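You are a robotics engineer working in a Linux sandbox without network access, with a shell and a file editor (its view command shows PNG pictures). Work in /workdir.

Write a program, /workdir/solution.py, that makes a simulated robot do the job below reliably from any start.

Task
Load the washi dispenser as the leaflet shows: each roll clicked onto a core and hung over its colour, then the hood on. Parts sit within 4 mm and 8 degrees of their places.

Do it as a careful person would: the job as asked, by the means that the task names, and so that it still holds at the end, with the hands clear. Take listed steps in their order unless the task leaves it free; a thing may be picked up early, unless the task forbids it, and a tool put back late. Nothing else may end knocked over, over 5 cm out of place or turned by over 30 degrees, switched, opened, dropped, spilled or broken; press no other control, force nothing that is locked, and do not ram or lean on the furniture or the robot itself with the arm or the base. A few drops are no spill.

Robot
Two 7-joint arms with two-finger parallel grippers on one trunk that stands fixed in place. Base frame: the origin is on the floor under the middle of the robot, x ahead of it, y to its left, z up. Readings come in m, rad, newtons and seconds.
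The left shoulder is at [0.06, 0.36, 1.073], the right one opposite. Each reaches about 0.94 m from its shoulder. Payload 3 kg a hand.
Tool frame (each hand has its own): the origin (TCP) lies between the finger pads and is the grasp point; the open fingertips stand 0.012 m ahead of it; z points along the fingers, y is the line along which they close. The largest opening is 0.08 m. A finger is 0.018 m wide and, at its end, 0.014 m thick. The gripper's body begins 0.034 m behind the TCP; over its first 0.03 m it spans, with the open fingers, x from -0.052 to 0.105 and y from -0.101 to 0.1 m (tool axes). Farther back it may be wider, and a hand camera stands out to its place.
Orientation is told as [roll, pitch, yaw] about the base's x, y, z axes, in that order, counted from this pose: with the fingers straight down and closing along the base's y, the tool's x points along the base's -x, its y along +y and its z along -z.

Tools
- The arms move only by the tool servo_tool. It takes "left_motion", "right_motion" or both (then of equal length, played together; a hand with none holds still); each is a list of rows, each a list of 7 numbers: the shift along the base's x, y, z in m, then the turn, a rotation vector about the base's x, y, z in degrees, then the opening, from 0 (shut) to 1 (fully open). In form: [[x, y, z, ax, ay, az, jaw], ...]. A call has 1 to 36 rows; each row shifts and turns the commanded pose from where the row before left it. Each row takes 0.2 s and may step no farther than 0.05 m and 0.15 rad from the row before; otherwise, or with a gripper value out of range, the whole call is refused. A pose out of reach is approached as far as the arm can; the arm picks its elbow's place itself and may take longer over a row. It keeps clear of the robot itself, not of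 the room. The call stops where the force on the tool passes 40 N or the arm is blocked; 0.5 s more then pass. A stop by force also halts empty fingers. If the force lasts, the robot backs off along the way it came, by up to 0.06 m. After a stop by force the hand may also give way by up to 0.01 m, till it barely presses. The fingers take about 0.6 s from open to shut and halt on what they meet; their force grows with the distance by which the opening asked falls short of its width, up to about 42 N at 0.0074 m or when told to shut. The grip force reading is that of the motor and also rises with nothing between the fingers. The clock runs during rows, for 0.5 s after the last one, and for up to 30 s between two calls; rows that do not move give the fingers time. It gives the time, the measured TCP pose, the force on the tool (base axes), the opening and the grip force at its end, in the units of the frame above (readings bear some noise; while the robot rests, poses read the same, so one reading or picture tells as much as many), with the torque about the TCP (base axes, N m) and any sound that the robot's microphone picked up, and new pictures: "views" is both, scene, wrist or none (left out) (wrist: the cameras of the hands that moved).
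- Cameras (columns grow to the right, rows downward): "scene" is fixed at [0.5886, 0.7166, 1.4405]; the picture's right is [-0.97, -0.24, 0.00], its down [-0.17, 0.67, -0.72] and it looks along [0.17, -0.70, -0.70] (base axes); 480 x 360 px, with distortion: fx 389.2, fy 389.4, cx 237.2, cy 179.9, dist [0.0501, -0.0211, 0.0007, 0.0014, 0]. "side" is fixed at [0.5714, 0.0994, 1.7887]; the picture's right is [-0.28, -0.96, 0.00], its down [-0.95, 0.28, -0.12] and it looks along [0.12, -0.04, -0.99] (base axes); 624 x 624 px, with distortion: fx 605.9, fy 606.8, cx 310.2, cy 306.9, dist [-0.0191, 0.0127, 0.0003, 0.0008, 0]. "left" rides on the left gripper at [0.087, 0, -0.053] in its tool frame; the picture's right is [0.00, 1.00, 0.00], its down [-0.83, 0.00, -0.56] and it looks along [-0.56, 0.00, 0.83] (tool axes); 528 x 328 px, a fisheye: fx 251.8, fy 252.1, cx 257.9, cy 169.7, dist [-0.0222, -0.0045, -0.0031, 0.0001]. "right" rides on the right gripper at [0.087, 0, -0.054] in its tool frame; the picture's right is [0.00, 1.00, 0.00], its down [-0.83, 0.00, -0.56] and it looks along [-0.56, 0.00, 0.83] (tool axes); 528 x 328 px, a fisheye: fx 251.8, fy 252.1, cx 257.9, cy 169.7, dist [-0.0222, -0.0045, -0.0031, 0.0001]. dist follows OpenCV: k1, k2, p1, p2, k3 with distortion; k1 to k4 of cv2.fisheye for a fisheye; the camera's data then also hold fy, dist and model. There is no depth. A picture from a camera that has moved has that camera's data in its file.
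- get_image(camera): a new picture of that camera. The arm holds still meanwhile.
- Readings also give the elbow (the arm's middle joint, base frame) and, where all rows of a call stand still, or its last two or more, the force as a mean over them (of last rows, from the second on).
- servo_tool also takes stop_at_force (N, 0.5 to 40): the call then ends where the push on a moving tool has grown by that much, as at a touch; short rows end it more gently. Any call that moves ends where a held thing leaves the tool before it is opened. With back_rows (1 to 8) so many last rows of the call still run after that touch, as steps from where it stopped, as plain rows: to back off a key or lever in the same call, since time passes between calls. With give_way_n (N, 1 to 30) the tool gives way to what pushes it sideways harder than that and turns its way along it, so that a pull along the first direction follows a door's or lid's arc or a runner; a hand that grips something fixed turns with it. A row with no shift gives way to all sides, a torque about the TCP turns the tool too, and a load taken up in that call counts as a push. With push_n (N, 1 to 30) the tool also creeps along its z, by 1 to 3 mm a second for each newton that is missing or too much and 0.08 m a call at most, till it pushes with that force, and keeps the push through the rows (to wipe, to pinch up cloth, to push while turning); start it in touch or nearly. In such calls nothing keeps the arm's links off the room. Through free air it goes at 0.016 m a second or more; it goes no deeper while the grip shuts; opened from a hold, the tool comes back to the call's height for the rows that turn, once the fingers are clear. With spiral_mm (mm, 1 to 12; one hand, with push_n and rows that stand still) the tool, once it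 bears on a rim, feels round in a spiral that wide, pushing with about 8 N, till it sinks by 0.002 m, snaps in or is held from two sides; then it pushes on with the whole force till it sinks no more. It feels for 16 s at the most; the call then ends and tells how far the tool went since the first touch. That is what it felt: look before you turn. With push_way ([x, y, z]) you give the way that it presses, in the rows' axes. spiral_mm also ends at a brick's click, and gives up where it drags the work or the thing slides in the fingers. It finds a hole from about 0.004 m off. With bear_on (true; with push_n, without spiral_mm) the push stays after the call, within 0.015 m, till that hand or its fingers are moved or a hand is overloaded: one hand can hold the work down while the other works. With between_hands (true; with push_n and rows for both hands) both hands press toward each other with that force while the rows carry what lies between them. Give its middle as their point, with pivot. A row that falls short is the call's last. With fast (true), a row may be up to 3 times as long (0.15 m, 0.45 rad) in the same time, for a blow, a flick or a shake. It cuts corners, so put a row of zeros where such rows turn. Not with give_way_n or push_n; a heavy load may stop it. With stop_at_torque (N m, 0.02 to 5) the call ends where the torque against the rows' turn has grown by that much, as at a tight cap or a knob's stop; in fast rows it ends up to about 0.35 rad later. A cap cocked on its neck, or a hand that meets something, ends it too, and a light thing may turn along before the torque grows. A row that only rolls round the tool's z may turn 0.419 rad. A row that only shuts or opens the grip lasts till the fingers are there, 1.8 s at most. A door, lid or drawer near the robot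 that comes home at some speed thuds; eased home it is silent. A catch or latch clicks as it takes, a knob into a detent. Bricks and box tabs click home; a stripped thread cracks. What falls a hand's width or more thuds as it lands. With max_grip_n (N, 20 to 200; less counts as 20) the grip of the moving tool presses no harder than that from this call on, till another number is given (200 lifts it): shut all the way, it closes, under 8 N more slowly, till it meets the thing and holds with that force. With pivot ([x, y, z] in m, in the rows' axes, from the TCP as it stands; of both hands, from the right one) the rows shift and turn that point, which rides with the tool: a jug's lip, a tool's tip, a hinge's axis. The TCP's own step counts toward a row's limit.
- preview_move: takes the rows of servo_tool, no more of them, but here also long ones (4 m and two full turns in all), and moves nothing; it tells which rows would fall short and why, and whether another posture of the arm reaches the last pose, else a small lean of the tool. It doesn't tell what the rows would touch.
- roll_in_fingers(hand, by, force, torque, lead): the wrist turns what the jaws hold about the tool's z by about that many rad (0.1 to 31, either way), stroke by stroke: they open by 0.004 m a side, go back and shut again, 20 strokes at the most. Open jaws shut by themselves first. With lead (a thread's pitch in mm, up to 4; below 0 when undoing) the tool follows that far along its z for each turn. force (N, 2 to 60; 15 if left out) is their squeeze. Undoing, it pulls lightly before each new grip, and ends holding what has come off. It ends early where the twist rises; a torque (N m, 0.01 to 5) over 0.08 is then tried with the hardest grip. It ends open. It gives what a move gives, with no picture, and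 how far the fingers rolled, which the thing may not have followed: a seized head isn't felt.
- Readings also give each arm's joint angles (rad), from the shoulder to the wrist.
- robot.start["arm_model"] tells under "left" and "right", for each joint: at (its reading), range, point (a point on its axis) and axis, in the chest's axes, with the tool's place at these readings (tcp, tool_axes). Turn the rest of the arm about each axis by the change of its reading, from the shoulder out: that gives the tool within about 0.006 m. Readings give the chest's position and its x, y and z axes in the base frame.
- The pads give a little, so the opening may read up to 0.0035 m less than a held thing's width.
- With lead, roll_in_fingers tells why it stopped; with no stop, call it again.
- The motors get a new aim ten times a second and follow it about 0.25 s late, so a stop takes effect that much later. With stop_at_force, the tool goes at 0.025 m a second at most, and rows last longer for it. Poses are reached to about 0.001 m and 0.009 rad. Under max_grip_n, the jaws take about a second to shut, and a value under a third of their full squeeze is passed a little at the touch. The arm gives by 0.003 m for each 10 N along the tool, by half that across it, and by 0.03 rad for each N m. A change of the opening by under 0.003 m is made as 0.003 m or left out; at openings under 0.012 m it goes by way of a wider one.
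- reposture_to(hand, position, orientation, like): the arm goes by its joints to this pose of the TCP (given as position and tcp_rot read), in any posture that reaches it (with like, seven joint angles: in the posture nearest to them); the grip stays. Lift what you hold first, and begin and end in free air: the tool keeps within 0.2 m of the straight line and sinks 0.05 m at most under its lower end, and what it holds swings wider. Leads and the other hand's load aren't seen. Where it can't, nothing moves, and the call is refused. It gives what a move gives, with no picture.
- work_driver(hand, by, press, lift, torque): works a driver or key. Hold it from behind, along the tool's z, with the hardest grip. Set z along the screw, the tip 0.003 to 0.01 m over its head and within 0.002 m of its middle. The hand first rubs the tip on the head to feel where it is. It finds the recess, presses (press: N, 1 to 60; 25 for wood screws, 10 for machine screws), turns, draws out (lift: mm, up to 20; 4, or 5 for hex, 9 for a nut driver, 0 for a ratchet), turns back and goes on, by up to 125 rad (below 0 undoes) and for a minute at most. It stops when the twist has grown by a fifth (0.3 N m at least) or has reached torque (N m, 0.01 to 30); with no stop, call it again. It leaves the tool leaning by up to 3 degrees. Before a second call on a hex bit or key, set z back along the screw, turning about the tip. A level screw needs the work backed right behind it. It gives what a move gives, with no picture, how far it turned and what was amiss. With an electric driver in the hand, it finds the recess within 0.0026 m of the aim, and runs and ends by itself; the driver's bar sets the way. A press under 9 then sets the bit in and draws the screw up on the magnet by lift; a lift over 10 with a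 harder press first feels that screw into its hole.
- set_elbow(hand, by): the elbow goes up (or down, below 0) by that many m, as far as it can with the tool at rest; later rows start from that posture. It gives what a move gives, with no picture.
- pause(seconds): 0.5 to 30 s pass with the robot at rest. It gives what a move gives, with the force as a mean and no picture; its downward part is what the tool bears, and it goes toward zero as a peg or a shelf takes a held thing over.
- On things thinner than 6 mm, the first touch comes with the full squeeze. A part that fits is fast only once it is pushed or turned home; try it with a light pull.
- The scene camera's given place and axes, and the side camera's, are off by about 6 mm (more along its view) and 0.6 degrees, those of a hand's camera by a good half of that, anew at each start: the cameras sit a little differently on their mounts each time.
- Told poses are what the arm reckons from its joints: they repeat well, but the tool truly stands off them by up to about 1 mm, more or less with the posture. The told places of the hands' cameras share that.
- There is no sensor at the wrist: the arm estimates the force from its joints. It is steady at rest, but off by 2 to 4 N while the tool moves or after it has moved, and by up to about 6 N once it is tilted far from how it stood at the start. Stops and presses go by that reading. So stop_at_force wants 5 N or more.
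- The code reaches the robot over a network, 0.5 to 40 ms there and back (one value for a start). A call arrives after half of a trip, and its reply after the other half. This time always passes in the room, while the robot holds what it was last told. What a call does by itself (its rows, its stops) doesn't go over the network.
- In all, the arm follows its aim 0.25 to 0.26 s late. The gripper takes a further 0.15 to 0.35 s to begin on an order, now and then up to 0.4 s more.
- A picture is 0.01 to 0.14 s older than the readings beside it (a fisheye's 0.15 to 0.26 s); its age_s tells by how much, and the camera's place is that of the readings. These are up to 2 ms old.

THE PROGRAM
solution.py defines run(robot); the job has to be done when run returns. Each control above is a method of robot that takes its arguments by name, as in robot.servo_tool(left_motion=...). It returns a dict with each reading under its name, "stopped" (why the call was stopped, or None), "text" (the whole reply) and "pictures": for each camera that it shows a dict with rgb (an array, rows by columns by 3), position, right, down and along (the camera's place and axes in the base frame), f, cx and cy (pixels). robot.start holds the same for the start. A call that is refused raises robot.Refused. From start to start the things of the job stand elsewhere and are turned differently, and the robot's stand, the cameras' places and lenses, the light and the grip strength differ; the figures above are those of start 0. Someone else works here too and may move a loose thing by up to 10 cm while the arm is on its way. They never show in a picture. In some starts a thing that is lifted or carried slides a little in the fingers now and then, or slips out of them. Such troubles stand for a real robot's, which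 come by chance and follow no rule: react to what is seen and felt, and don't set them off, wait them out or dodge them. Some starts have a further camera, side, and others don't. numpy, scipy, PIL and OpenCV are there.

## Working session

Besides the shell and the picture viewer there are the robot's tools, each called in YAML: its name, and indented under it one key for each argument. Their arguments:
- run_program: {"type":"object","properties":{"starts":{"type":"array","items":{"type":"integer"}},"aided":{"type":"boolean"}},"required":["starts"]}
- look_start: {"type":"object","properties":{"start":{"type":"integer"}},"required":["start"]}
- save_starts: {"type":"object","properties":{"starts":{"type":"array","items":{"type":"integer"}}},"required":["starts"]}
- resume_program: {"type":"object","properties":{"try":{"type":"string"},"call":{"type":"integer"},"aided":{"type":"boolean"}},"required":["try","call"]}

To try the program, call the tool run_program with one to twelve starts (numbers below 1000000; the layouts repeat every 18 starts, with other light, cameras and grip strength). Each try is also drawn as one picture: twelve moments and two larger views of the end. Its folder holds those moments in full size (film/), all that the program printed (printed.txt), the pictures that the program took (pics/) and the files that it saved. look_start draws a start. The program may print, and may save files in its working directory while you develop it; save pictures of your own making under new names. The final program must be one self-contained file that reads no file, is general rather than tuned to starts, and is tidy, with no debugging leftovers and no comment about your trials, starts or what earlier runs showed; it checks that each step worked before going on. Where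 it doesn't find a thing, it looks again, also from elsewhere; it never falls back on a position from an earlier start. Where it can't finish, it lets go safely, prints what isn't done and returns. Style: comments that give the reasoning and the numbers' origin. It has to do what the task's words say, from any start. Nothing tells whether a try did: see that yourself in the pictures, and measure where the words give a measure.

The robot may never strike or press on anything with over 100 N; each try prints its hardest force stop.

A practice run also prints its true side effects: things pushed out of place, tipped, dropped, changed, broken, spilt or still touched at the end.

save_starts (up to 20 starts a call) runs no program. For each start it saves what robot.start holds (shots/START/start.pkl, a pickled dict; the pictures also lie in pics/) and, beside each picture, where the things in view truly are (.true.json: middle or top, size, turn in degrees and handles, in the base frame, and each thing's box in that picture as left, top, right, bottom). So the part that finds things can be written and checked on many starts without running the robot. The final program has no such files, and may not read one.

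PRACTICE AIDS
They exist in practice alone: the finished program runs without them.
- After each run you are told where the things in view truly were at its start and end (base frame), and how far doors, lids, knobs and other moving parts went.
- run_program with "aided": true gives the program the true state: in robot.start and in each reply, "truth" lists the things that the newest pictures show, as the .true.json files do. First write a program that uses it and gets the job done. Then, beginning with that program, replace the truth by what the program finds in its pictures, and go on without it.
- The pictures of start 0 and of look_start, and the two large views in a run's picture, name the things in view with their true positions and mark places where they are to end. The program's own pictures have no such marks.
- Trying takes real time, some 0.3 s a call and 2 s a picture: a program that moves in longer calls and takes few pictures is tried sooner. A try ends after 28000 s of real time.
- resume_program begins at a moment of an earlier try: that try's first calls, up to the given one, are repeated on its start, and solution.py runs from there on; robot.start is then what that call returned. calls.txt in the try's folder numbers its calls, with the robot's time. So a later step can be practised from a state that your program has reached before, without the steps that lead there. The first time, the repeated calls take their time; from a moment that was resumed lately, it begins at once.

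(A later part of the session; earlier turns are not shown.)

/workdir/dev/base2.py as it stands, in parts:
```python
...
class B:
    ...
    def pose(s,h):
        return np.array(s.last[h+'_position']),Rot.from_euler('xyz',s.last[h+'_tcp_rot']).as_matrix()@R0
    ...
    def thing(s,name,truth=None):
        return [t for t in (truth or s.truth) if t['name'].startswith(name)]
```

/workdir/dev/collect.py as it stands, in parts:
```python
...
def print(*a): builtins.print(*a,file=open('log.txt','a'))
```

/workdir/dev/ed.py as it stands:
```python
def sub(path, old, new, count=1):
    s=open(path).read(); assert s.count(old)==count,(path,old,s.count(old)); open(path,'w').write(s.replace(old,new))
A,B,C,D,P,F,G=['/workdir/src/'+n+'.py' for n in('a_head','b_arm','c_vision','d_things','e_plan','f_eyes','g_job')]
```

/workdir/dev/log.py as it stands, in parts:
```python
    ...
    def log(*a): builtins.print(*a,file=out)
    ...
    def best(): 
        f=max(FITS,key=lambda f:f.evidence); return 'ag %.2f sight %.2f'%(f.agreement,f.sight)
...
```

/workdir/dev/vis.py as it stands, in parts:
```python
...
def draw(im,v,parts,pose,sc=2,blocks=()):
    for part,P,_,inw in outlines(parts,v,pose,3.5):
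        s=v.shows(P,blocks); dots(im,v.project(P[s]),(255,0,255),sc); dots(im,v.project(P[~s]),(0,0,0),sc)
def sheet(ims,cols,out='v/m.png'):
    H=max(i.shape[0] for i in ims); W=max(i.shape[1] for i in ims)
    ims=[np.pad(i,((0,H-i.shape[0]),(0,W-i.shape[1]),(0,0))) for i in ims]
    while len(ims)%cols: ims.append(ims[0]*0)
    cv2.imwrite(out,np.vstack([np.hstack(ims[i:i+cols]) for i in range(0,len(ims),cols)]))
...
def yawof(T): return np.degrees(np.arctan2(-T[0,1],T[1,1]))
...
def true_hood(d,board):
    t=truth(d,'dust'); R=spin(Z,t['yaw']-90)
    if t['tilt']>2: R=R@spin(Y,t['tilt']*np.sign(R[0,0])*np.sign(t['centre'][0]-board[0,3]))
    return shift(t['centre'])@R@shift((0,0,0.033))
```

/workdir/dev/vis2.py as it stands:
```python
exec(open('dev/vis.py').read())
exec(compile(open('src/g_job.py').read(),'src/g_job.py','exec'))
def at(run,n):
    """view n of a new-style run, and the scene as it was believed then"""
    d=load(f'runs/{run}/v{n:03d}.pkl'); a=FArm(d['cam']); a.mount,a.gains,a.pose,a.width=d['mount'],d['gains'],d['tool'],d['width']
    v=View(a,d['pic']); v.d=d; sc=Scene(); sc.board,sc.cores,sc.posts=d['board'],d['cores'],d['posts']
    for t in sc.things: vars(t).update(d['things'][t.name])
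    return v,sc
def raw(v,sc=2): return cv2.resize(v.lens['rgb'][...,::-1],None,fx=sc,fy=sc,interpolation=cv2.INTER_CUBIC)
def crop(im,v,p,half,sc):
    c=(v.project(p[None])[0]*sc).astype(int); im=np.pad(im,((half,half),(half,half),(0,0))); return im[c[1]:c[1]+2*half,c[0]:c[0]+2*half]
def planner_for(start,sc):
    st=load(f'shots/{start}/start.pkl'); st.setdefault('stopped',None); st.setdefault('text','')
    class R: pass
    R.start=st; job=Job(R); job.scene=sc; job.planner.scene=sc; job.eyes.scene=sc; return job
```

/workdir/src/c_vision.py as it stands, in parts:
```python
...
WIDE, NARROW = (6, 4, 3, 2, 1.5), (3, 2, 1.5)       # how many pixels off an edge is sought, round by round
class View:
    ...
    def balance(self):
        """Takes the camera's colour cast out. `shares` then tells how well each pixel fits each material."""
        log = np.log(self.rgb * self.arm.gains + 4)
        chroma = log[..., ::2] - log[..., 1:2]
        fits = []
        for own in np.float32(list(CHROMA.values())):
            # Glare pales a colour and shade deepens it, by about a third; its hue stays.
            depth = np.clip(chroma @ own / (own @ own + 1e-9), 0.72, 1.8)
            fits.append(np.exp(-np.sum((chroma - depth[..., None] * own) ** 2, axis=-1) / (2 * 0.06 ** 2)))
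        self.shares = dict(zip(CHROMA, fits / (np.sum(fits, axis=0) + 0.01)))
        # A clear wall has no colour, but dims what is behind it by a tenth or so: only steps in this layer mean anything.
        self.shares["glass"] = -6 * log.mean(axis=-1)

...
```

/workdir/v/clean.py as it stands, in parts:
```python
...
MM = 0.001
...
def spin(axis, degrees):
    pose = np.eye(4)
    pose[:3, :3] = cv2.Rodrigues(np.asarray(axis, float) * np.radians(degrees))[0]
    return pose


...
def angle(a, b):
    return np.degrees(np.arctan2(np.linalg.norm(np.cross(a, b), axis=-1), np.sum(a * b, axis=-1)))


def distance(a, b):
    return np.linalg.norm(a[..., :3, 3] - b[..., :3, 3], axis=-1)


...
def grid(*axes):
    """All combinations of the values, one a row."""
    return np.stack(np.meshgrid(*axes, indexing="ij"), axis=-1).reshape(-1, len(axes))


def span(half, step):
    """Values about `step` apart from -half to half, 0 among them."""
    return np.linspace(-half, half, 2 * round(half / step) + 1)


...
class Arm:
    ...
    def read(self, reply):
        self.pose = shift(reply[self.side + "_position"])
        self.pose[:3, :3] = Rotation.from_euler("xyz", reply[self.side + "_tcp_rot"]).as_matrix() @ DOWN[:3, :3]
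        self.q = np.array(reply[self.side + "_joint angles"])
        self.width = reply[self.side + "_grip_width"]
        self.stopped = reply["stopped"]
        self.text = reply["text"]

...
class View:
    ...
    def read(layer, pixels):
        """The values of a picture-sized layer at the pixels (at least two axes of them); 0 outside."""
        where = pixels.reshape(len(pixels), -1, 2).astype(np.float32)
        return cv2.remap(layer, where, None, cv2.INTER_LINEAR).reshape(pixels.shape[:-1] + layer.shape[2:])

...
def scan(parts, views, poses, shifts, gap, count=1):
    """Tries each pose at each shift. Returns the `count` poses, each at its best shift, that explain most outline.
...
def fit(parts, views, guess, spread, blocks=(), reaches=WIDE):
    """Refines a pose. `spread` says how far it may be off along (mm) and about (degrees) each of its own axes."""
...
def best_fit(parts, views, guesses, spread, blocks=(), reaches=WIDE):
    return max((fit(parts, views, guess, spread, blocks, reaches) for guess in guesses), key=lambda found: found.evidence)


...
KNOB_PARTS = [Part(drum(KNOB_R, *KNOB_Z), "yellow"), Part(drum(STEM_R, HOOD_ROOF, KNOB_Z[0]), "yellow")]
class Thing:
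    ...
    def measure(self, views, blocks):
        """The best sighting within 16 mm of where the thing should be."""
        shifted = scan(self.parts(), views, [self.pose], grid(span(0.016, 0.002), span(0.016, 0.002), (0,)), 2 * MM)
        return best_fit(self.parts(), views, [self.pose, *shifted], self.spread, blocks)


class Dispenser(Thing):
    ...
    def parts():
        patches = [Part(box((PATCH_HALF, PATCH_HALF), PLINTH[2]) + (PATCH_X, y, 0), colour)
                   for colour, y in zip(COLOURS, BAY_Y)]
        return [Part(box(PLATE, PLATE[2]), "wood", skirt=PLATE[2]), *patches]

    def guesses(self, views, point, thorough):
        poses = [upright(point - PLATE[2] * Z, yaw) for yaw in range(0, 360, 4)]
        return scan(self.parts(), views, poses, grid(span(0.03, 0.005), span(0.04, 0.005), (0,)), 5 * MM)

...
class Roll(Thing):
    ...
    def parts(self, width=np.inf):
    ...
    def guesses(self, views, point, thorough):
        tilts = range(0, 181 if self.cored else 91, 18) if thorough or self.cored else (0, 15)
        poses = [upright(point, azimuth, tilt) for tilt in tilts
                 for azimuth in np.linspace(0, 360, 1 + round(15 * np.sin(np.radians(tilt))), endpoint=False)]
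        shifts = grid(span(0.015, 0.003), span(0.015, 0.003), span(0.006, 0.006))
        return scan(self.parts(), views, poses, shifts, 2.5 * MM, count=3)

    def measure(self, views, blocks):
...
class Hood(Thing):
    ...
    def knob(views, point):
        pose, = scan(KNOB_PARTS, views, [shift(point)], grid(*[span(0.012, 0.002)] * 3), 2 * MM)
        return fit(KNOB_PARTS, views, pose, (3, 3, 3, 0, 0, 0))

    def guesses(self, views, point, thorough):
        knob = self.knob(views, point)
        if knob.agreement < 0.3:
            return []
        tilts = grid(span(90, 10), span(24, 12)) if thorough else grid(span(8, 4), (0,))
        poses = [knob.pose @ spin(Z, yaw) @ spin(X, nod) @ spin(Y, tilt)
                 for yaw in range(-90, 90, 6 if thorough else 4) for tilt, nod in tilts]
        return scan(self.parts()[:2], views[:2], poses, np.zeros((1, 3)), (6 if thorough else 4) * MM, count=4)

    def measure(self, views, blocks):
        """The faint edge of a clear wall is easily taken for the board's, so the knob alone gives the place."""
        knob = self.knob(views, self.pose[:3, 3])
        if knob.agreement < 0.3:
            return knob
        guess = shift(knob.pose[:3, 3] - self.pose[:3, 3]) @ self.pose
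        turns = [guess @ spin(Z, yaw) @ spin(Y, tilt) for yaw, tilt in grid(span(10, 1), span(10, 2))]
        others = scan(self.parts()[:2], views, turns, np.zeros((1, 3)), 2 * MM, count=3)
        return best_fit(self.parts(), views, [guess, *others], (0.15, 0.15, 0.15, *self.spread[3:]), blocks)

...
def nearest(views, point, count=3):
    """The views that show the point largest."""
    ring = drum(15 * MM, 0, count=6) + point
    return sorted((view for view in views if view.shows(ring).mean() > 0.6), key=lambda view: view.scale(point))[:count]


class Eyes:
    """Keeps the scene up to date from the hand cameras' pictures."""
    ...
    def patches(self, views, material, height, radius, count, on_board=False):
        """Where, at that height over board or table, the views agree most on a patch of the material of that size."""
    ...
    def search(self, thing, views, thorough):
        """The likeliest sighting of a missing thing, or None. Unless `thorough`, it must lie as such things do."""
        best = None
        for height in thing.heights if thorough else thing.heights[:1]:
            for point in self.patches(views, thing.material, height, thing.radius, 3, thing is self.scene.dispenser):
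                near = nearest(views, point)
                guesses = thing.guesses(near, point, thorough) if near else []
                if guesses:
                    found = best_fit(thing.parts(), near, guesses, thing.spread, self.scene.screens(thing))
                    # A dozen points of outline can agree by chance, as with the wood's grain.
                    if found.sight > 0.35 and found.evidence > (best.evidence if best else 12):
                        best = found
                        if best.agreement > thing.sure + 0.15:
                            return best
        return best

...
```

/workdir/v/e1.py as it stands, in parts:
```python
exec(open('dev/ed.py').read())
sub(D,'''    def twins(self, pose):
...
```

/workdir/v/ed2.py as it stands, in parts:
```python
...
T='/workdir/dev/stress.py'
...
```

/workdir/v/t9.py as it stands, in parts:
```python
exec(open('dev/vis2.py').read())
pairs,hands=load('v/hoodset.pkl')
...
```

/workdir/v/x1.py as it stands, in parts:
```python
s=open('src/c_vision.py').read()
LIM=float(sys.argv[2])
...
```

```bash
cd /workdir && n=$(grep -n "PLAN.*hood" runs/022_start50/log.txt | head -1 | cut -d: -f1); tail -n +$((n-3)) runs/022_start50/log.txt | grep -v -E "^  view" | cut -c1-190 | head -70
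```

```text
    confirm hood True ag 0.70 sight 0.97 (0.6000 0.0197 0.8214 t0) moved 1.5 mm 0.3 deg err [0.1 0.6 0.4] tilt 0 dyaw -0.3
PLAN t=930 cover hood 0.2s BY_KNOB right cost 1.2 (0.600 0.020 0.823 yaw 9 th -0 sl -0) -> (0.741 0.026 0.830 yaw 0 th 0 sl -0) h 0.895
    confirm hood True ag 0.70 sight 0.98 (0.5999 0.0197 0.8214 t0) moved 0.1 mm 0.1 deg err [-0.   0.7  0.4] tilt 0 dyaw -0.3
      play right 1 12 aim [0.5999 0.0197 0.8231] err [-0.2 -0.2  0.4] F [0.0, 0.7, 3.0] w 0.0458  
      play right 1 aim [0.5999 0.0197 0.8231] err [-0.2 -0.3  0.4] F [0.0, 1.2, 3.1] w 0.0194  
   !!! STRESS drop hood  row 10 of 12 [0.741 0.026 0.895]
    !!! missing after bring hood
    search hood 10.4s (0.7638 0.0448 0.7729 t71) ag 0.57 sight 1.00 ev 74 err [ -7.4  19.6 -37.8] tilt 0 dyaw 5.8 !!! ([0.74, 0.025, 0.8], 0)
    search hood 24.3s (0.9408 -0.0859 0.8178 t58) ag 0.70 sight 0.73 ev 99 err [ 228.7 -107.5    0.6] tilt 0 dyaw 13.1 !!! ([0.74, 0.025, 0.8], 0)
    confirm dispenser True ag 0.54 sight 0.38 (0.7405 0.0260 0.7489 t0) moved 0.5 mm 0.0 deg err [ 0.5  1.  -0.1] tilt 0 dyaw 0.3
    confirm red roll !!! LOST ag 0.46 sight 0.68 (0.7400 0.1040 0.7863 t90) ([0.74, 0.102, 0.786], 90)
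    confirm orange roll True ag 0.73 sight 0.86 (0.7411 0.0724 0.7855 t90) moved 1.2 mm 179.4 deg err [ 0.1  1.4 -0.5] tilt 90
    confirm yellow roll True ag 0.60 sight 0.82 (0.7408 0.0418 0.7858 t91) moved 0.7 mm 0.8 deg err [ 0.8  0.8 -0.2] tilt 90
    confirm green roll !!! LOST ag 0.48 sight 0.95 (0.7406 0.0104 0.7863 t90) ([0.741, 0.009, 0.786], 90)
    confirm blue roll True ag 0.72 sight 0.87 (0.7409 -0.0202 0.7861 t92) moved 0.7 mm 2.0 deg err [0.9 0.8 0.1] tilt 90
    confirm purple roll True ag 0.82 sight 0.81 (0.7405 -0.0522 0.7862 t90) moved 0.5 mm 0.7 deg err [ 0.5 -0.2  0.2] tilt 90
    hung orange roll True [ 0.9 -0.4 -0.8] 179.4
    hung yellow roll True [ 0.4  0.1 -0.5] 0.8
    hung blue roll True [ 0.1  0.6 -0.2] 2.0
    hung purple roll True [-0.4 -0.2 -0.1] 0.7
    search red roll 0.9s (0.7446 0.1030 0.7785 t93) ag 0.91 sight 0.79 ev 28 err [ 4.6  1.  -7.5] tilt 90 !!! ([0.74, 0.102, 0.786], 90)
    search red roll 4.9s (0.7388 0.1031 0.7870 t91) ag 0.58 sight 0.85 ev 47 err [-1.2  1.1  1. ] tilt 90 ([0.74, 0.102, 0.786], 90)
    search green roll 0.3s (0.7342 0.0043 0.7658 t98) ag 0.82 sight 0.38 ev 12 err [ -6.8  -4.7 -20.2] tilt 90 !!! ([0.741, 0.009, 0.786], 90)
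    search green roll 8.5s (0.7408 0.0096 0.7861 t90) ag 0.55 sight 0.83 ev 41 err [-0.2  0.6  0.1] tilt 90 ([0.741, 0.009, 0.786], 90)
    search green roll 4.1s (0.7370 0.0118 0.7831 t102) ag 0.53 sight 0.96 ev 16 err [-4.   2.8 -2.9] tilt 90 !!! ([0.741, 0.009, 0.786], 90)
    search green roll 8.0s (0.7406 0.0094 0.7857 t91) ag 0.51 sight 0.92 ev 32 err [-0.4  0.4 -0.3] tilt 90 ([0.741, 0.009, 0.786], 90)
    search green roll 3.6s (0.7420 0.0110 0.7811 t88) ag 0.78 sight 0.98 ev 34 err [ 1.   2.  -4.9] tilt 90 !!! ([0.741, 0.009, 0.786], 90)
    search green roll 8.2s (0.7405 0.0093 0.7861 t90) ag 0.54 sight 0.89 ev 38 err [-0.5  0.3  0.1] tilt 90 ([0.741, 0.009, 0.786], 90)
    search green roll 4.0s (0.7251 0.0173 0.8109 t108) ag 0.55 sight 1.00 ev 18 err [-15.9   8.3  24.9] tilt 90 !!! ([0.741, 0.009, 0.786], 90)
    search green roll 8.3s (0.7415 0.0100 0.7850 t93) ag 0.47 sight 0.96 ev 20 err [ 0.5  1.  -1. ] tilt 90 ([0.741, 0.009, 0.786], 90)
    search green roll 3.6s (0.7406 0.0120 0.7829 t89) ag 0.76 sight 0.75 ev 21 err [-0.4  3.  -3.1] tilt 90 !!! ([0.741, 0.009, 0.786], 90)
    search green roll 8.4s (0.7411 0.0097 0.7858 t90) ag 0.55 sight 0.91 ev 40 err [ 0.1  0.7 -0.2] tilt 90 ([0.741, 0.009, 0.786], 90)
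    search green roll 1.4s None ([0.741, 0.009, 0.786], 90)
    search green roll 0.9s (0.7423 -0.0015 0.7770 t88) ag 0.85 sight 0.39 ev 16 err [  1.3 -10.5  -9. ] tilt 90 !!! ([0.741, 0.009, 0.786], 90)
    search green roll 8.5s (0.7405 0.0095 0.7859 t90) ag 0.60 sight 0.85 ev 51 err [-0.5  0.5 -0.1] tilt 90 ([0.741, 0.009, 0.786], 90)
    confirm dispenser True ag 0.43 sight 0.37 (0.7403 0.0254 0.7488 t0) moved 0.7 mm 0.0 deg err [ 0.3  0.4 -0.2] tilt 0 dyaw 0.2
    confirm red roll True ag 0.61 sight 0.89 (0.7386 0.1034 0.7868 t91) moved 0.4 mm 0.5 deg err [-1.4  1.4  0.8] tilt 90
    hung red roll True [-1.4  0.   0.6] 3.5
    confirm dispenser True ag 0.61 sight 0.40 (0.7403 0.0256 0.7487 t0) moved 0.3 mm 0.0 deg err [ 0.3  0.6 -0.3] tilt 0 dyaw 0.1
    confirm green roll !!! LOST ag 0.53 sight 0.90 (0.7405 0.0095 0.7859 t90) ([0.741, 0.009, 0.786], 90)
    search green roll 4.1s (0.7222 0.0083 0.8143 t95) ag 0.69 sight 1.00 ev 32 err [-18.8  -0.7  28.3] tilt 90 !!! ([0.741, 0.009, 0.786], 90)
    search green roll 7.5s (0.7410 0.0090 0.7852 t90) ag 0.48 sight 0.95 ev 21 err [-0.   0.  -0.8] tilt 90 ([0.741, 0.009, 0.786], 90)
    search green roll 4.1s (0.7312 0.0134 0.7765 t112) ag 0.63 sight 0.67 ev 17 err [-9.8  4.4 -9.5] tilt 90 !!! ([0.741, 0.009, 0.786], 90)
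    search green roll 8.2s (0.7406 0.0100 0.7870 t88) ag 0.55 sight 0.83 ev 38 err [-0.4  1.   1. ] tilt 90 ([0.741, 0.009, 0.786], 90)
    search green roll 4.3s (0.7424 0.0110 0.7782 t93) ag 0.70 sight 0.91 ev 28 err [ 1.4  2.  -7.8] tilt 90 !!! ([0.741, 0.009, 0.786], 90)
    search green roll 8.2s (0.7405 0.0096 0.7855 t91) ag 0.57 sight 0.90 ev 46 err [-0.5  0.6 -0.5] tilt 90 ([0.741, 0.009, 0.786], 90)
    confirm dispenser True ag 0.56 sight 0.41 (0.7401 0.0259 0.7488 t0) moved 0.4 mm 0.0 deg err [ 0.1  0.9 -0.2] tilt 0 dyaw 0.1
    confirm green roll !!! LOST ag 0.55 sight 0.91 (0.7405 0.0096 0.7855 t91) ([0.741, 0.009, 0.786], 90)
    search green roll 3.8s (0.7225 0.0115 0.8141 t96) ag 0.66 sight 1.00 ev 28 err [-18.5   2.5  28.1] tilt 90 !!! ([0.741, 0.009, 0.786], 90)
    search green roll 8.0s (0.7414 0.0102 0.7846 t93) ag 0.48 sight 0.94 ev 20 err [ 0.4  1.2 -1.4] tilt 90 ([0.741, 0.009, 0.786], 90)
    search green roll 4.1s (0.7247 0.0085 0.8009 t110) ag 0.52 sight 1.00 ev 16 err [-16.3  -0.5  14.9] tilt 90 !!! ([0.741, 0.009, 0.786], 90)
    search green roll 8.3s (0.7409 0.0091 0.7856 t90) ag 0.53 sight 0.94 ev 30 err [-0.1  0.1 -0.4] tilt 90 ([0.741, 0.009, 0.786], 90)
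    search green roll 3.7s (0.7426 0.0113 0.7790 t90) ag 0.74 sight 0.98 ev 30 err [ 1.6  2.3 -7. ] tilt 90 !!! ([0.741, 0.009, 0.786], 90)
    search green roll 8.8s (0.7404 0.0094 0.7858 t91) ag 0.52 sight 0.90 ev 36 err [-0.6  0.4 -0.2] tilt 90 ([0.741, 0.009, 0.786], 90)
    search green roll 0.3s (0.7341 0.0041 0.7657 t98) ag 0.93 sight 0.39 ev 12 err [ -6.9  -4.9 -20.3] tilt 90 !!! ([0.741, 0.009, 0.786], 90)
    search green roll 9.8s (0.7406 0.0090 0.7861 t89) ag 0.55 sight 0.83 ev 42 err [-0.4  0.   0.1] tilt 90 ([0.741, 0.009, 0.786], 90)
    confirm dispenser True ag 0.59 sight 0.40 (0.7404 0.0256 0.7487 t0) moved 0.4 mm 0.0 deg err [ 0.4  0.6 -0.3] tilt 0 dyaw -0.0
    confirm green roll !!! LOST ag 0.54 sight 0.91 (0.7406 0.0090 0.7861 t89) ([0.741, 0.009, 0.786], 90)
    search green roll 4.5s (0.7307 0.0073 0.7982 t97) ag 0.63 sight 1.00 ev 22 err [-10.3  -1.7  12.2] tilt 90 !!! ([0.741, 0.009, 0.786], 90)
    search green roll 7.9s (0.7408 0.0089 0.7857 t91) ag 0.48 sight 0.92 ev 24 err [-0.2 -0.1 -0.3] tilt 90 ([0.741, 0.009, 0.786], 90)
    search green roll 4.0s (0.7314 0.0076 0.7787 t91) ag 0.73 sight 0.60 ev 16 err [-9.6 -1.4 -7.3] tilt 90 !!! ([0.741, 0.009, 0.786], 90)
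    search green roll 8.7s (0.7405 0.0098 0.7862 t89) ag 0.50 sight 0.86 ev 30 err [-0.5  0.8  0.2] tilt 90 ([0.741, 0.009, 0.786], 90)
    search green roll 3.9s (0.7394 0.0086 0.7886 t91) ag 0.69 sight 0.94 ev 27 err [-1.6 -0.4  2.6] tilt 90 ([0.741, 0.009, 0.786], 90)
    search green roll 8.5s (0.7405 0.0096 0.7856 t91) ag 0.57 sight 0.91 ev 42 err [-0.5  0.6 -0.4] tilt 90 ([0.741, 0.009, 0.786], 90)
    confirm dispenser True ag 0.60 sight 0.41 (0.7403 0.0258 0.7488 t0) moved 0.2 mm 0.0 deg err [ 0.3  0.8 -0.2] tilt 0 dyaw 0.0
    confirm green roll !!! LOST ag 0.54 sight 0.91 (0.7405 0.0096 0.7856 t91) ([0.741, 0.009, 0.786], 90)
    search green roll 1.1s (0.7310 0.0086 0.7825 t94) ag 0.96 sight 0.62 ev 24 err [-10.   -0.4  -3.5] tilt 90 !!! ([0.741, 0.009, 0.786], 90)
    search green roll 8.8s (0.7411 0.0101 0.7860 t87) ag 0.52 sight 0.82 ev 32 err [0.1 1.1 0. ] tilt 90 ([0.741, 0.009, 0.786], 90)
    search green roll 4.6s (0.7303 0.0101 0.7858 t89) ag 0.66 sight 0.83 ev 18 err [-10.7   1.1  -0.2] tilt 90 !!! ([0.741, 0.009, 0.786], 90)
    search green roll 8.5s (0.7406 0.0095 0.7857 t89) ag 0.53 sight 0.92 ev 34 err [-0.4  0.5 -0.3] tilt 90 ([0.741, 0.009, 0.786], 90)
```

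```bash
cd /workdir && export OMP_NUM_THREADS=1 OPENBLAS_NUM_THREADS=1; grep -n -A8 "STRESS drop hood" runs/022_start50/log.txt | cut -c1-120; cat > v/t10.py <<'E'
exec(open('dev/vis2.py').read())
n=int(sys.argv[1]); R='022_start50'
(v0,sc),(v1,_),(v2,_)=at(R,n),at(R,n+1),at(R,n+2); eyes=Eyes(None,[],sc); hood=sc.hood; T=true_hood(v1.d,sc.board); print(T[:3,3])
ims=[]
for V in ([v0],[v1,v2]):
    print('--')
    for h in hood.heights:
        for p in eyes.patches(V,'yellow',h,hood.radius,3):
            near=nearest(V,p)
            if not near: continue
            k=hood.knob(near,p); g=hood.guesses(near,p,True)
            f=best_fit(hood.parts(),near,g,hood.spread) if g else None
            print(h,p.round(3),len(near),'knob',k.pose[:3,3].round(3),'%.2f %.0f'%(k.agreement,k.evidence),f and '%s t%.0f ag %.2f s %.2f ev %.0f'%(f.pose[:3,3].round(3),angle(f.pose[:3,2],Z),f.agreement,f.sight,f.evidence))
    f=fit(hood.parts(),V,T,hood.spread); print('true',f.agreement,f.evidence,((f.pose-T)[:3,3]*1000).round(1))
    for v in V:
        im=raw(v,2); draw(im,v,hood.parts(),T,2); ims.append(im[:640,120:940])
sheet(ims,2)
E
n=$(grep -A3 "STRESS drop hood" runs/022_start50/log.txt | grep view | head -1 | awk '{print $2}'); python v/t10.py $n
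```

```text
369:   !!! STRESS drop hood  row 10 of 12 [0.741 0.026 0.895]
370-    !!! missing after bring hood
371-  view 93 look<find right [0.698 0.026 0.918]
372-    search hood 10.4s (0.7638 0.0448 0.7729 t71) ag 0.57 sight 1.00 ev 74 err [ -7.4  19.6 -37.8] tilt 0 dyaw 5.8 !!
373-  view 94 look<look_around<find right [0.717 0.058 0.884]
374-  view 95 look<look_around<find right [0.746 0.034 0.884]
375-    search hood 24.3s (0.9408 -0.0859 0.8178 t58) ag 0.70 sight 0.73 ev 99 err [ 228.7 -107.5    0.6] tilt 0 dyaw 13
376-  view 96 look<look_around<cover right [0.723 0.038 0.897]
377-  view 97 look<look_around<cover right [0.722 0.014 0.897]
[0.74  0.025 0.833]
--
0.073 [0.713 0.037 0.822] 1 knob [0.712 0.042 0.825] 0.35 0 [0.71  0.04  0.827] t52 ag 0.37 s 0.82 ev 16
0.073 [ 0.583 -0.192  0.813] 1 knob [ 0.571 -0.204  0.825] 0.00 0 None
0.073 [0.736 0.145 0.822] 1 knob [0.732 0.137 0.828] 0.05 -10 None
0.09 [0.705 0.037 0.839] 1 knob [0.715 0.036 0.843] 0.21 -5 None
0.09 [ 0.587 -0.172  0.83 ] 1 knob [ 0.587 -0.18   0.838] 0.00 -4 None
0.09 [0.728 0.137 0.839] 1 knob [0.732 0.135 0.833] 0.00 -11 None
0.11 [0.697 0.037 0.859] 1 knob [0.707 0.033 0.856] 0.32 -0 [0.707 0.033 0.857] t43 ag 0.31 s 0.78 ev -13
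0.11 [ 0.586 -0.14   0.85 ] 1 knob [ 0.59  -0.148  0.856] 0.00 -6 None
0.11 [0.581 0.004 0.85 ] 1 knob [0.569 0.014 0.86 ] 0.00 -4 None
0.13 [0.689 0.032 0.879] 1 knob [0.682 0.029 0.89 ] 0.29 -3 None
0.055 [0.721 0.041 0.804] 1 knob [0.731 0.042 0.791] 0.55 7 [0.729 0.043 0.79 ] t55 ag 0.45 s 0.79 ev 42
0.055 [0.749 0.037 0.804] 1 knob [0.749 0.044 0.792] 0.50 5 [0.753 0.047 0.791] t69 ag 0.48 s 1.00 ev 52
0.055 [0.748 0.157 0.804] 1 knob [0.75  0.155 0.802] 0.00 -9 None
0.035 [0.729 0.041 0.784] 1 knob [0.739 0.044 0.772] 0.68 10 [0.738 0.044 0.77 ] t42 ag 0.45 s 0.85 ev 42
0.035 [0.761 0.041 0.784] 1 knob [0.76  0.044 0.776] 0.53 6 [0.764 0.045 0.773] t71 ag 0.57 s 1.00 ev 74
0.035 [0.76  0.173 0.784] 1 knob [0.756 0.161 0.794] 0.00 -8 None
true 0.652317880794702 144.5 [-0.1 -0.   0.2]
--
0.073 [0.749 0.029 0.822] 2 knob [0.74  0.025 0.833] 0.86 59 [0.739 0.025 0.833] t11 ag 0.34 s 0.93 ev 10
0.073 [ 0.978 -0.089  0.813] 1 knob [ 0.985 -0.095  0.81 ] 0.41 2 [ 0.987 -0.092  0.808] t46 ag 0.65 s 0.74 ev 68
0.073 [ 0.934 -0.082  0.813] 1 knob [ 0.942 -0.087  0.82 ] 0.47 4 [ 0.942 -0.087  0.817] t58 ag 0.70 s 0.75 ev 94
0.09 [0.733 0.025 0.839] 2 knob [0.74  0.025 0.833] 0.86 59 [0.739 0.025 0.833] t11 ag 0.34 s 0.93 ev 6
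0.09 [0.705 0.061 0.839] 2 knob [0.697 0.069 0.849] 0.20 -18 None
0.09 [ 0.942 -0.081  0.83 ] 1 knob [ 0.94  -0.086  0.82 ] 0.40 2 [ 0.941 -0.086  0.818] t58 ag 0.70 s 0.73 ev 99
0.11 [0.721 0.017 0.859] 1 knob [0.732 0.021 0.842] 0.48 9 [0.734 0.021 0.841] t10 ag 0.33 s 0.96 ev -2
0.11 [0.689 0.072 0.859] 2 knob [0.697 0.069 0.85 ] 0.21 -16 None
0.11 [ 0.87  -0.066  0.859] 1 knob [ 0.864 -0.07   0.856] 0.37 2 [ 0.859 -0.069  0.866] t62 ag 0.65 s 0.49 ev 94
0.13 [0.705 0.005 0.879] 1 knob [0.698 0.    0.876] 0.25 -11 None
0.13 [0.681 0.088 0.879] 2 knob [0.683 0.083 0.869] 0.15 -31 None
0.13 [ 0.806 -0.051  0.879] 1 knob [ 0.818 -0.046  0.874] 0.25 -5 None
0.055 [0.725 0.041 0.804] 2 knob [0.726 0.042 0.797] 0.38 4 [0.726 0.04  0.796] t49 ag 0.25 s 0.94 ev -98
0.055 [ 0.97  -0.093  0.795] 1 knob [ 0.979 -0.095  0.803] 0.41 2 [ 0.982 -0.094  0.808] t51 ag 0.63 s 0.71 ev 68
0.055 [ 0.998 -0.097  0.795] 1 knob [ 1.002 -0.099  0.804] 0.44 2 [ 1.005 -0.1    0.797] t68 ag 0.73 s 0.70 ev 92
0.035 [0.725 0.045 0.784] 2 knob [0.725 0.041 0.789] 0.48 12 [0.726 0.042 0.791] t40 ag 0.29 s 0.93 ev -41
0.035 [0.765 0.041 0.784] 2 knob [0.77  0.04  0.793] 0.15 -14 None
0.035 [ 0.777 -0.003  0.784] 2 knob [ 0.774 -0.008  0.798] 0.21 -10 None
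true 0.5149625935162094 218.5 [-0.5  0.3  0.4]
```

View /workdir/v/m.png

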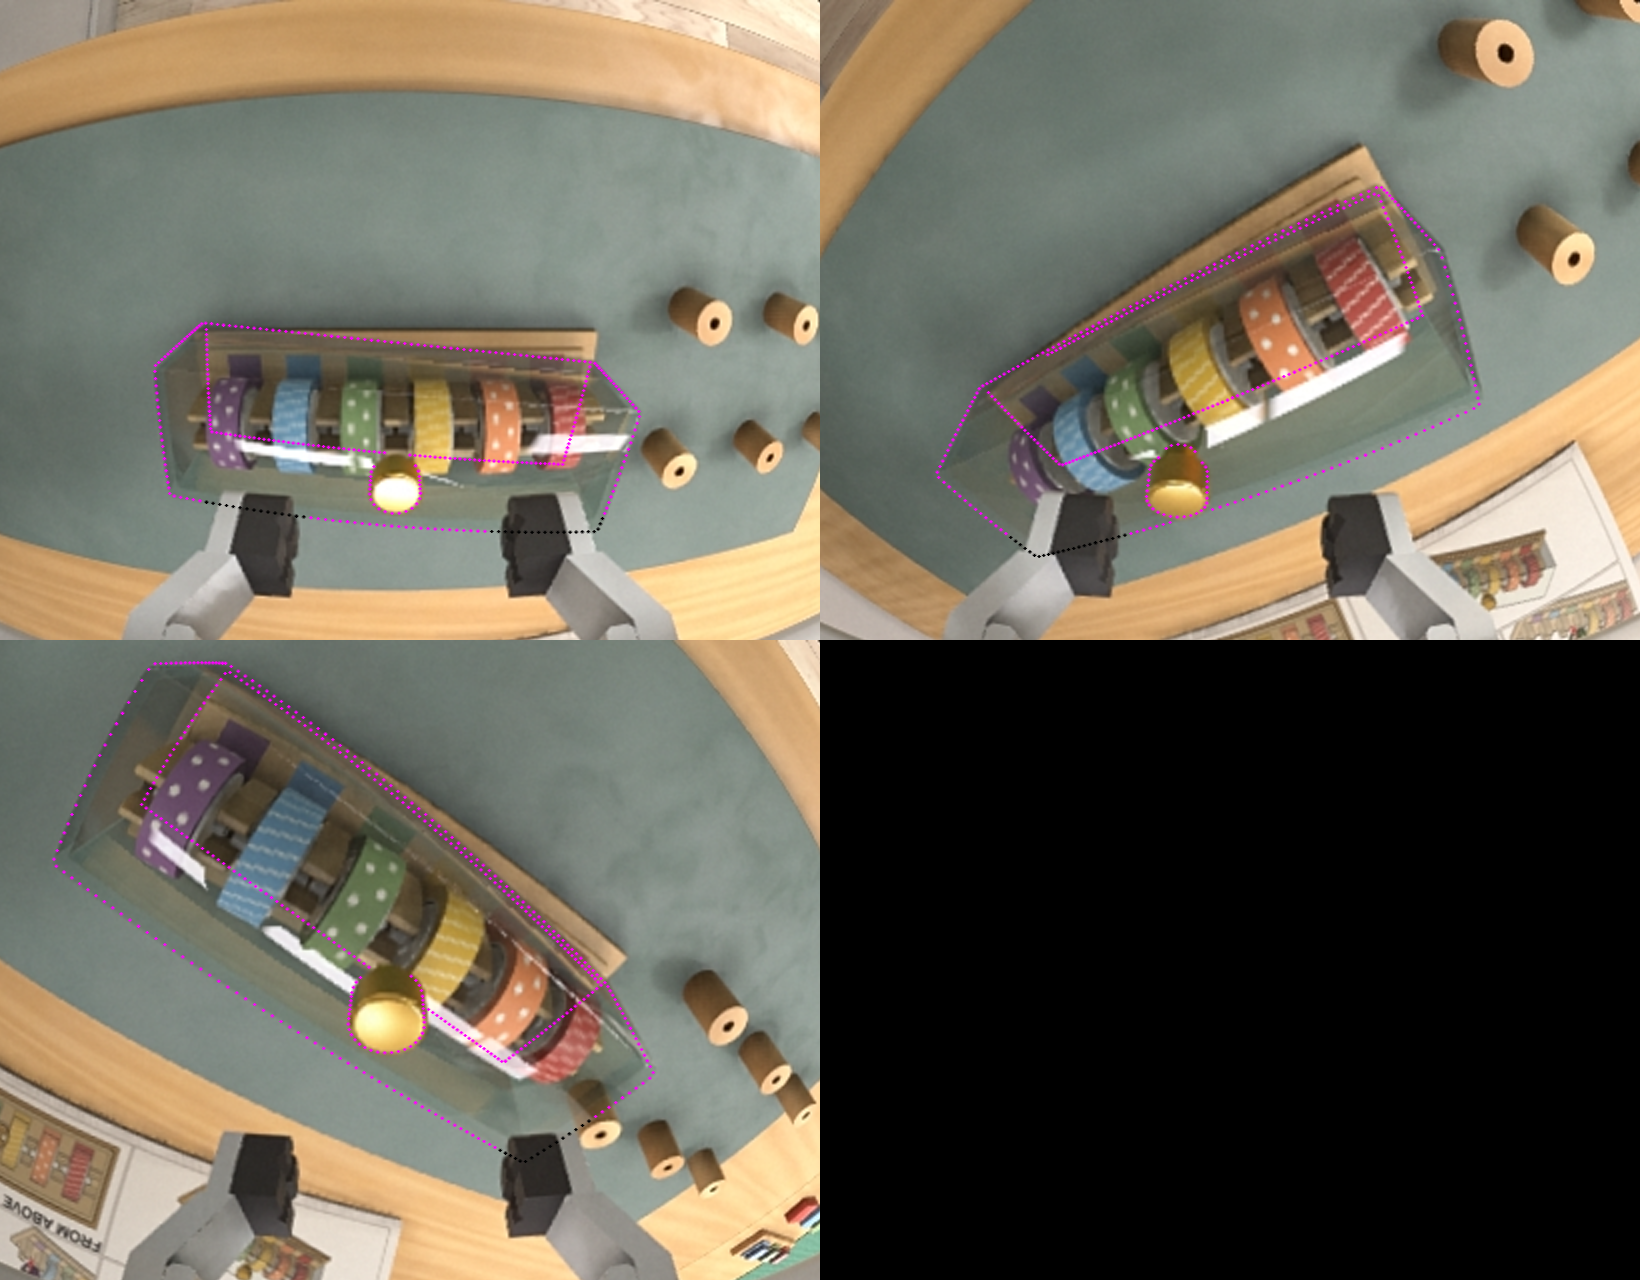

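```bash
cd /workdir && export OMP_NUM_THREADS=1 OPENBLAS_NUM_THREADS=1; cat > v/e2.py <<'E'
exec(open('dev/ed.py').read())
sub(D,'''        tilts = grid(span(90, 10), span(24, 12)) if thorough else grid(span(8, 4), (0,))
        poses = [knob.pose @ spin(Z, yaw) @ spin(X, nod) @ spin(Y, tilt)
                 for yaw in range(-90, 90, 6 if thorough else 4) for tilt, nod in tilts]
        return scan(self.parts()[:2], views[:2], poses, np.zeros((1, 3)), (6 if thorough else 4) * MM, count=4)
''','''        # It stands, at most with one side off the board; only after a fall can it lean on something or lie.
        guesses = self.turned(views[:2], knob.pose, grid(range(-90, 90, 2), (0,), span(8, 2)), 2.5 * MM)
        if thorough:
            guesses += self.turned(views[:2], knob.pose, grid(range(-90, 90, 6), span(24, 12), span(90, 10)), 6 * MM)
        return guesses

    def turned(self, views, pose, turns, gap):
        """Of these turns (about z, x and y) of the pose, the three that fit the walls best."""
        poses = [pose @ spin(Z, yaw) @ spin(X, nod) @ spin(Y, tilt) for yaw, nod, tilt in turns]
        return scan(self.parts()[:2], views, poses, np.zeros((1, 3)), gap, count=3)
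''')
sub(D,'''        turns = [guess @ spin(Z, yaw) @ spin(Y, tilt) for yaw, tilt in grid(span(10, 1), span(10, 2))]
        others = scan(self.parts()[:2], views, turns, np.zeros((1, 3)), 2 * MM, count=3)
''','''        others = self.turned(views, guess, grid(span(10, 1), (0,), span(10, 2)), 2 * MM)
''')
sub(F,'''                guesses = thing.guesses(near, point, thorough) if near else []
''','''                # With so many poses to try, something always fits one view; so of two views, both must show it.
                guesses = thing.guesses(near, point, thorough) if len(near) >= (len(views) if thorough else 1) else []
''')
E
python v/e2.py; cat > v/t11.py <<'E'
exec(open('dev/vis2.py').read())
import re
cases=[('022_start50',94,95),('022_start50',96,97)]
for run in sorted(glob.glob('runs/01[478]_*')+glob.glob('runs/02[02]_*')):
    L=open(run+'/log.txt').read().split('\n')
    if any(l.startswith('DONE') for l in L):
        n=int([l for l in L if l.startswith('DONE')][0].split()[-1]); cases.append((run[5:],n-1,n))
for r,a,b in cases[int(sys.argv[1])::2]:
    (v1,sc),(v2,_)=at(r,a),at(r,b); V=[v1,v2]; hood=sc.hood; eyes=Eyes(None,[],sc); T=true_hood(v2.d,sc.board); hood.pose=None
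    t=time.process_time(); f=eyes.search(hood,V,True)
    d=lambda f:'%.1f mm t%.1f y%.1f ag %.2f ev %.0f'%(distance(f.pose,T)*1000,angle(f.pose[:3,2],Z),abs((yawof(f.pose)-yawof(T)+90)%180-90),f.agreement,f.evidence)
    s=''
    if f: hood.pose=f.pose; s=d(f)+' | '+d(hood.measure(V,[]))
    print(r,a,'%.0fs'%(time.process_time()-t),s,flush=True)
E
(timeout 560 python v/t11.py 0 > v/o1.txt & timeout 560 python v/t11.py 1 > v/o2.txt; wait); cat v/o1.txt v/o2.txt
```

```text
022_start50 94 20s 0.7 mm t0.1 y0.7 ag 0.52 ev 223 | 0.3 mm t0.3 y0.7 ag 0.52 ev 226
014_start0 86 19s 1.1 mm t0.9 y0.1 ag 0.50 ev 184 | 2.2 mm t0.8 y0.3 ag 0.47 ev 156
014_start3 71 24s 0.7 mm t0.5 y0.2 ag 0.58 ev 279 | 1.5 mm t0.7 y0.1 ag 0.53 ev 216
014_start6 70 33s 0.7 mm t0.4 y0.1 ag 0.55 ev 240 | 1.2 mm t0.9 y0.2 ag 0.54 ev 234
017_start12 69 31s 1.2 mm t0.5 y0.2 ag 0.60 ev 299 | 1.9 mm t0.7 y0.2 ag 0.57 ev 272
017_start14 81 26s 38.9 mm t51.8 y0.5 ag 0.57 ev 224 | 35.6 mm t51.3 y0.8 ag 0.43 ev 90
017_start16 67 36s 0.6 mm t0.2 y0.7 ag 0.57 ev 271 | 1.4 mm t0.9 y0.6 ag 0.53 ev 226
017_start4 88 31s 39.6 mm t52.8 y0.3 ag 0.55 ev 210 | 40.4 mm t53.7 y0.5 ag 0.55 ev 212
017_start8 69 36s 0.8 mm t0.3 y0.2 ag 0.58 ev 268 | 0.7 mm t0.3 y0.2 ag 0.59 ev 282
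018_start1 124 33s 0.5 mm t0.2 y0.2 ag 0.57 ev 262 | 0.9 mm t0.3 y0.2 ag 0.57 ev 258
018_start5 88 27s 40.1 mm t53.8 y0.3 ag 0.55 ev 200 | 36.4 mm t51.0 y0.0 ag 0.51 ev 164
020_start3 114 27s 0.3 mm t0.4 y0.2 ag 0.56 ev 254 | 0.6 mm t0.5 y0.3 ag 0.57 ev 268
020_start7 204 22s 0.9 mm t0.5 y0.0 ag 0.57 ev 272 | 1.6 mm t0.6 y0.0 ag 0.55 ev 248
022_start39 97 29s 0.5 mm t0.5 y0.0 ag 0.53 ev 214 | 0.5 mm t0.5 y0.1 ag 0.53 ev 218
022_start44 77 39s 37.4 mm t52.2 y0.2 ag 0.59 ev 238 | 37.6 mm t52.3 y0.8 ag 0.55 ev 204
022_start52 98 41s 0.7 mm t0.4 y0.5 ag 0.57 ev 261 | 0.9 mm t0.3 y0.5 ag 0.56 ev 252
022_start50 96 20s 0.4 mm t0.3 y0.6 ag 0.52 ev 228 | 0.9 mm t7.6 y6.1 ag 0.54 ev 246
014_start1 65 24s 1.3 mm t0.4 y0.2 ag 0.55 ev 244 | 1.4 mm t0.4 y0.2 ag 0.55 ev 245
014_start5 70 29s 38.1 mm t52.4 y0.5 ag 0.56 ev 212 | 36.2 mm t50.4 y0.7 ag 0.50 ev 156
017_start11 69 19s 0.6 mm t0.3 y0.1 ag 0.57 ev 265 | 1.0 mm t0.4 y0.1 ag 0.58 ev 272
017_start13 64 26s 38.0 mm t50.7 y0.3 ag 0.57 ev 219 | 39.6 mm t53.4 y1.5 ag 0.45 ev 112
017_start15 67 36s 1.1 mm t0.5 y0.1 ag 0.58 ev 276 | 1.4 mm t0.6 y0.1 ag 0.56 ev 255
017_start17 81 28s 1.5 mm t0.3 y0.0 ag 0.55 ev 246 | 1.6 mm t0.4 y0.0 ag 0.55 ev 245
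017_start7 74 32s 0.3 mm t0.3 y0.0 ag 0.55 ev 244 | 0.5 mm t0.3 y0.0 ag 0.56 ev 258
017_start9 63 25s 1.5 mm t0.2 y0.0 ag 0.60 ev 292 | 0.9 mm t0.4 y0.0 ag 0.60 ev 298
018_start10 99 27s 0.9 mm t0.4 y0.3 ag 0.56 ev 255 | 1.1 mm t0.7 y0.2 ag 0.55 ev 249
020_start14 161 27s 37.9 mm t50.7 y0.2 ag 0.55 ev 204 | 38.2 mm t51.8 y0.2 ag 0.53 ev 190
020_start4 124 27s 2.2 mm t1.1 y0.2 ag 0.56 ev 238 | 1.6 mm t1.0 y0.1 ag 0.55 ev 229
020_start8 115 37s 0.7 mm t0.1 y0.3 ag 0.59 ev 288 | 0.4 mm t0.3 y0.3 ag 0.58 ev 273
022_start43 112 28s 0.5 mm t0.7 y0.4 ag 0.53 ev 216 | 0.8 mm t0.9 y0.4 ag 0.53 ev 216
022_start46 80 40s 1.4 mm t0.2 y0.0 ag 0.59 ev 283 | 1.4 mm t0.5 y0.0 ag 0.57 ev 266
```

```bash
cd /workdir && export OMP_NUM_THREADS=1 OPENBLAS_NUM_THREADS=1; cat > v/t12.py <<'E'
exec(open('dev/vis2.py').read())
for r,a in (('017_start14',81),('022_start44',77)):
    (v1,sc),(v2,_)=at(r,a),at(r,a+1); V=[v1,v2]; eyes=Eyes(None,[],sc); hood=sc.hood; T=true_hood(v1.d,sc.board); print(T[:3,3])
    for h in hood.heights:
        for p in eyes.patches(V,'yellow',h,hood.radius,3):
            near=nearest(V,p)
            if len(near)<2: continue
            k=hood.knob(near,p); g=hood.guesses(near,p,True)
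            f=best_fit(hood.parts(),near,g,hood.spread) if g else None
            print(h,p.round(3),len(near),'knob',k.pose[:3,3].round(3),'%.2f %.0f'%(k.agreement,k.evidence),f and '%s t%.0f ag %.2f s %.2f ev %.0f kn %.2f'%(f.pose[:3,3].round(3),angle(f.pose[:3,2],Z),f.agreement,f.sight,f.evidence,fit(KNOB_PARTS,near,f.pose,(1,1,1,0,0,0),reaches=NARROW).agreement))
    f=fit(hood.parts(),V,T,hood.spread); print('true',f.agreement,f.evidence,((f.pose-T)[:3,3]*1000).round(1))
E
cat > v/x4.py <<'E'
s=open('src/c_vision.py').read()
W=eval(sys.argv[2])
s=s.replace("-6 * log.mean(axis=-1)","-6 * log @ np.float32(W)")
exec(s)
E
python v/t12.py > v/o1.txt & (python v/t8.py v/x4.py "(0,0.2,0.8)"; python v/t9.py v/x4.py "(0,0.2,0.8)") > v/o2.txt; wait; cat v/o1.txt v/o2.txt
```

```text
[0.74  0.025 0.828]
0.073 [0.743 0.023 0.822] 2 knob [0.74  0.025 0.827] 0.75 32 [0.74  0.024 0.827] t0 ag 0.53 s 0.97 ev 216 kn 0.77
0.073 [ 0.947 -0.093  0.813] 2 knob [ 0.958 -0.096  0.817] 0.39 2 [ 0.961 -0.093  0.819] t83 ag 0.57 s 0.45 ev 70 kn 0.24
0.09 [0.731 0.023 0.839] 2 knob [0.74  0.025 0.827] 0.73 31 [0.74  0.024 0.827] t0 ag 0.52 s 0.97 ev 213 kn 0.77
0.09 [0.715 0.051 0.839] 2 knob [0.714 0.046 0.835] 0.08 -22 None
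0.11 [0.707 0.011 0.859] 2 knob [0.697 0.003 0.872] 0.12 -26 None
0.11 [0.699 0.059 0.859] 2 knob [0.697 0.064 0.871] 0.12 -26 None
0.13 [0.691 0.067 0.879] 2 knob [0.685 0.072 0.89 ] 0.18 -25 None
0.13 [ 0.695 -0.001  0.879] 2 knob [ 0.688 -0.006  0.886] 0.16 -24 None
0.055 [0.723 0.039 0.804] 2 knob [0.723 0.039 0.799] 0.33 0 [0.727 0.038 0.795] t52 ag 0.54 s 0.97 ev 198 kn 0.24
0.055 [0.752 0.231 0.804] 2 knob [0.748 0.243 0.816] 0.00 -11 None
0.035 [0.755 0.035 0.784] 2 knob [0.751 0.037 0.789] 0.28 -4 None
0.035 [0.719 0.039 0.784] 2 knob [0.725 0.04  0.794] 0.35 1 [0.727 0.04  0.794] t52 ag 0.57 s 0.97 ev 224 kn 0.31
0.035 [0.767 0.007 0.784] 2 knob [0.767 0.002 0.787] 0.22 -7 None
true 0.5173333333333333 207.0 [ 0.  -0.6 -0.8]
[ 0.59  -0.025  0.828]
0.073 [ 0.593 -0.026  0.822] 2 knob [ 0.59  -0.025  0.827] 0.88 43 [ 0.59  -0.025  0.828] t1 ag 0.54 s 0.97 ev 227 kn 0.83
0.073 [ 0.769 -0.138  0.813] 2 knob [ 0.78  -0.143  0.824] 0.31 -1 [ 0.78  -0.14   0.821] t82 ag 0.62 s 0.47 ev 96 kn 0.18
0.09 [ 0.581 -0.026  0.839] 2 knob [ 0.59  -0.025  0.827] 0.88 43 [ 0.59  -0.025  0.828] t1 ag 0.54 s 0.97 ev 227 kn 0.83
0.09 [0.561 0.002 0.839] 2 knob [ 0.564 -0.004  0.835] 0.14 -18 None
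0.11 [0.549 0.01  0.859] 2 knob [0.555 0.003 0.866] 0.18 -18 None
0.11 [ 0.569 -0.038  0.859] 2 knob [ 0.579 -0.033  0.842] 0.26 -6 None
0.13 [0.541 0.014 0.879] 2 knob [0.545 0.006 0.878] 0.14 -24 None
0.13 [ 0.545 -0.05   0.879] 2 knob [ 0.537 -0.056  0.888] 0.23 -15 None
0.055 [ 0.573 -0.01   0.804] 2 knob [ 0.574 -0.011  0.797] 0.36 2 [ 0.575 -0.013  0.796] t52 ag 0.59 s 0.97 ev 238 kn 0.33
0.055 [ 0.841 -0.15   0.795] 2 knob [ 0.831 -0.145  0.784] 0.40 2 [ 0.834 -0.145  0.79 ] t61 ag 0.71 s 0.54 ev 122 kn 0.13
0.035 [ 0.605 -0.014  0.784] 2 knob [ 0.606 -0.014  0.781] 0.37 2 [ 0.602 -0.015  0.78 ] t1 ag 0.50 s 1.00 ev 158 kn 0.20
0.035 [ 0.577 -0.01   0.784] 2 knob [ 0.574 -0.011  0.797] 0.38 4 [ 0.575 -0.013  0.796] t52 ag 0.58 s 0.97 ev 236 kn 0.35
true 0.532171581769437 222.5 [ 0.  -0.2 -0. ]
014_start1 61 tilt 6 knob [2.5 2.5 2.5 2.5] foot [0.3 0.3 0.3 0.3] yaw [0.2 0.2 0.2 0.2] ag [0.77 0.77 0.77 0.77]
020_start7 143 tilt 0 knob [0.7 0.7 0.7 0.7] foot [2.9 2.9 2.9 2.9] yaw [1.1 1.1 1.1 1.1] ag [0.64 0.64 0.64 0.64]
020_start8 111 tilt 12 knob [7.6 7.2 7.2 7.2] foot [16.2  3.8  5.2  5.2] yaw [1.7 2.5 1.  1.1] ag [0.52 0.35 0.3  0.31]
140 median [0.8  0.72 0.26 0.73] p90 [1.43 1.51 0.51 0.76] max [ 7.59 16.22  2.5   0.79] min ag 0.3 0.57
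still 92 median [0.66 0.24 0.6 ] p90 [1.3  0.45 0.65] max [1.59 0.59 0.72] bad 0.0
yawed 92 median [0.66 0.25 0.6 ] p90 [1.31 0.47 0.66] max [3.13 4.43 0.72] bad 0.02
0.56 s each
```

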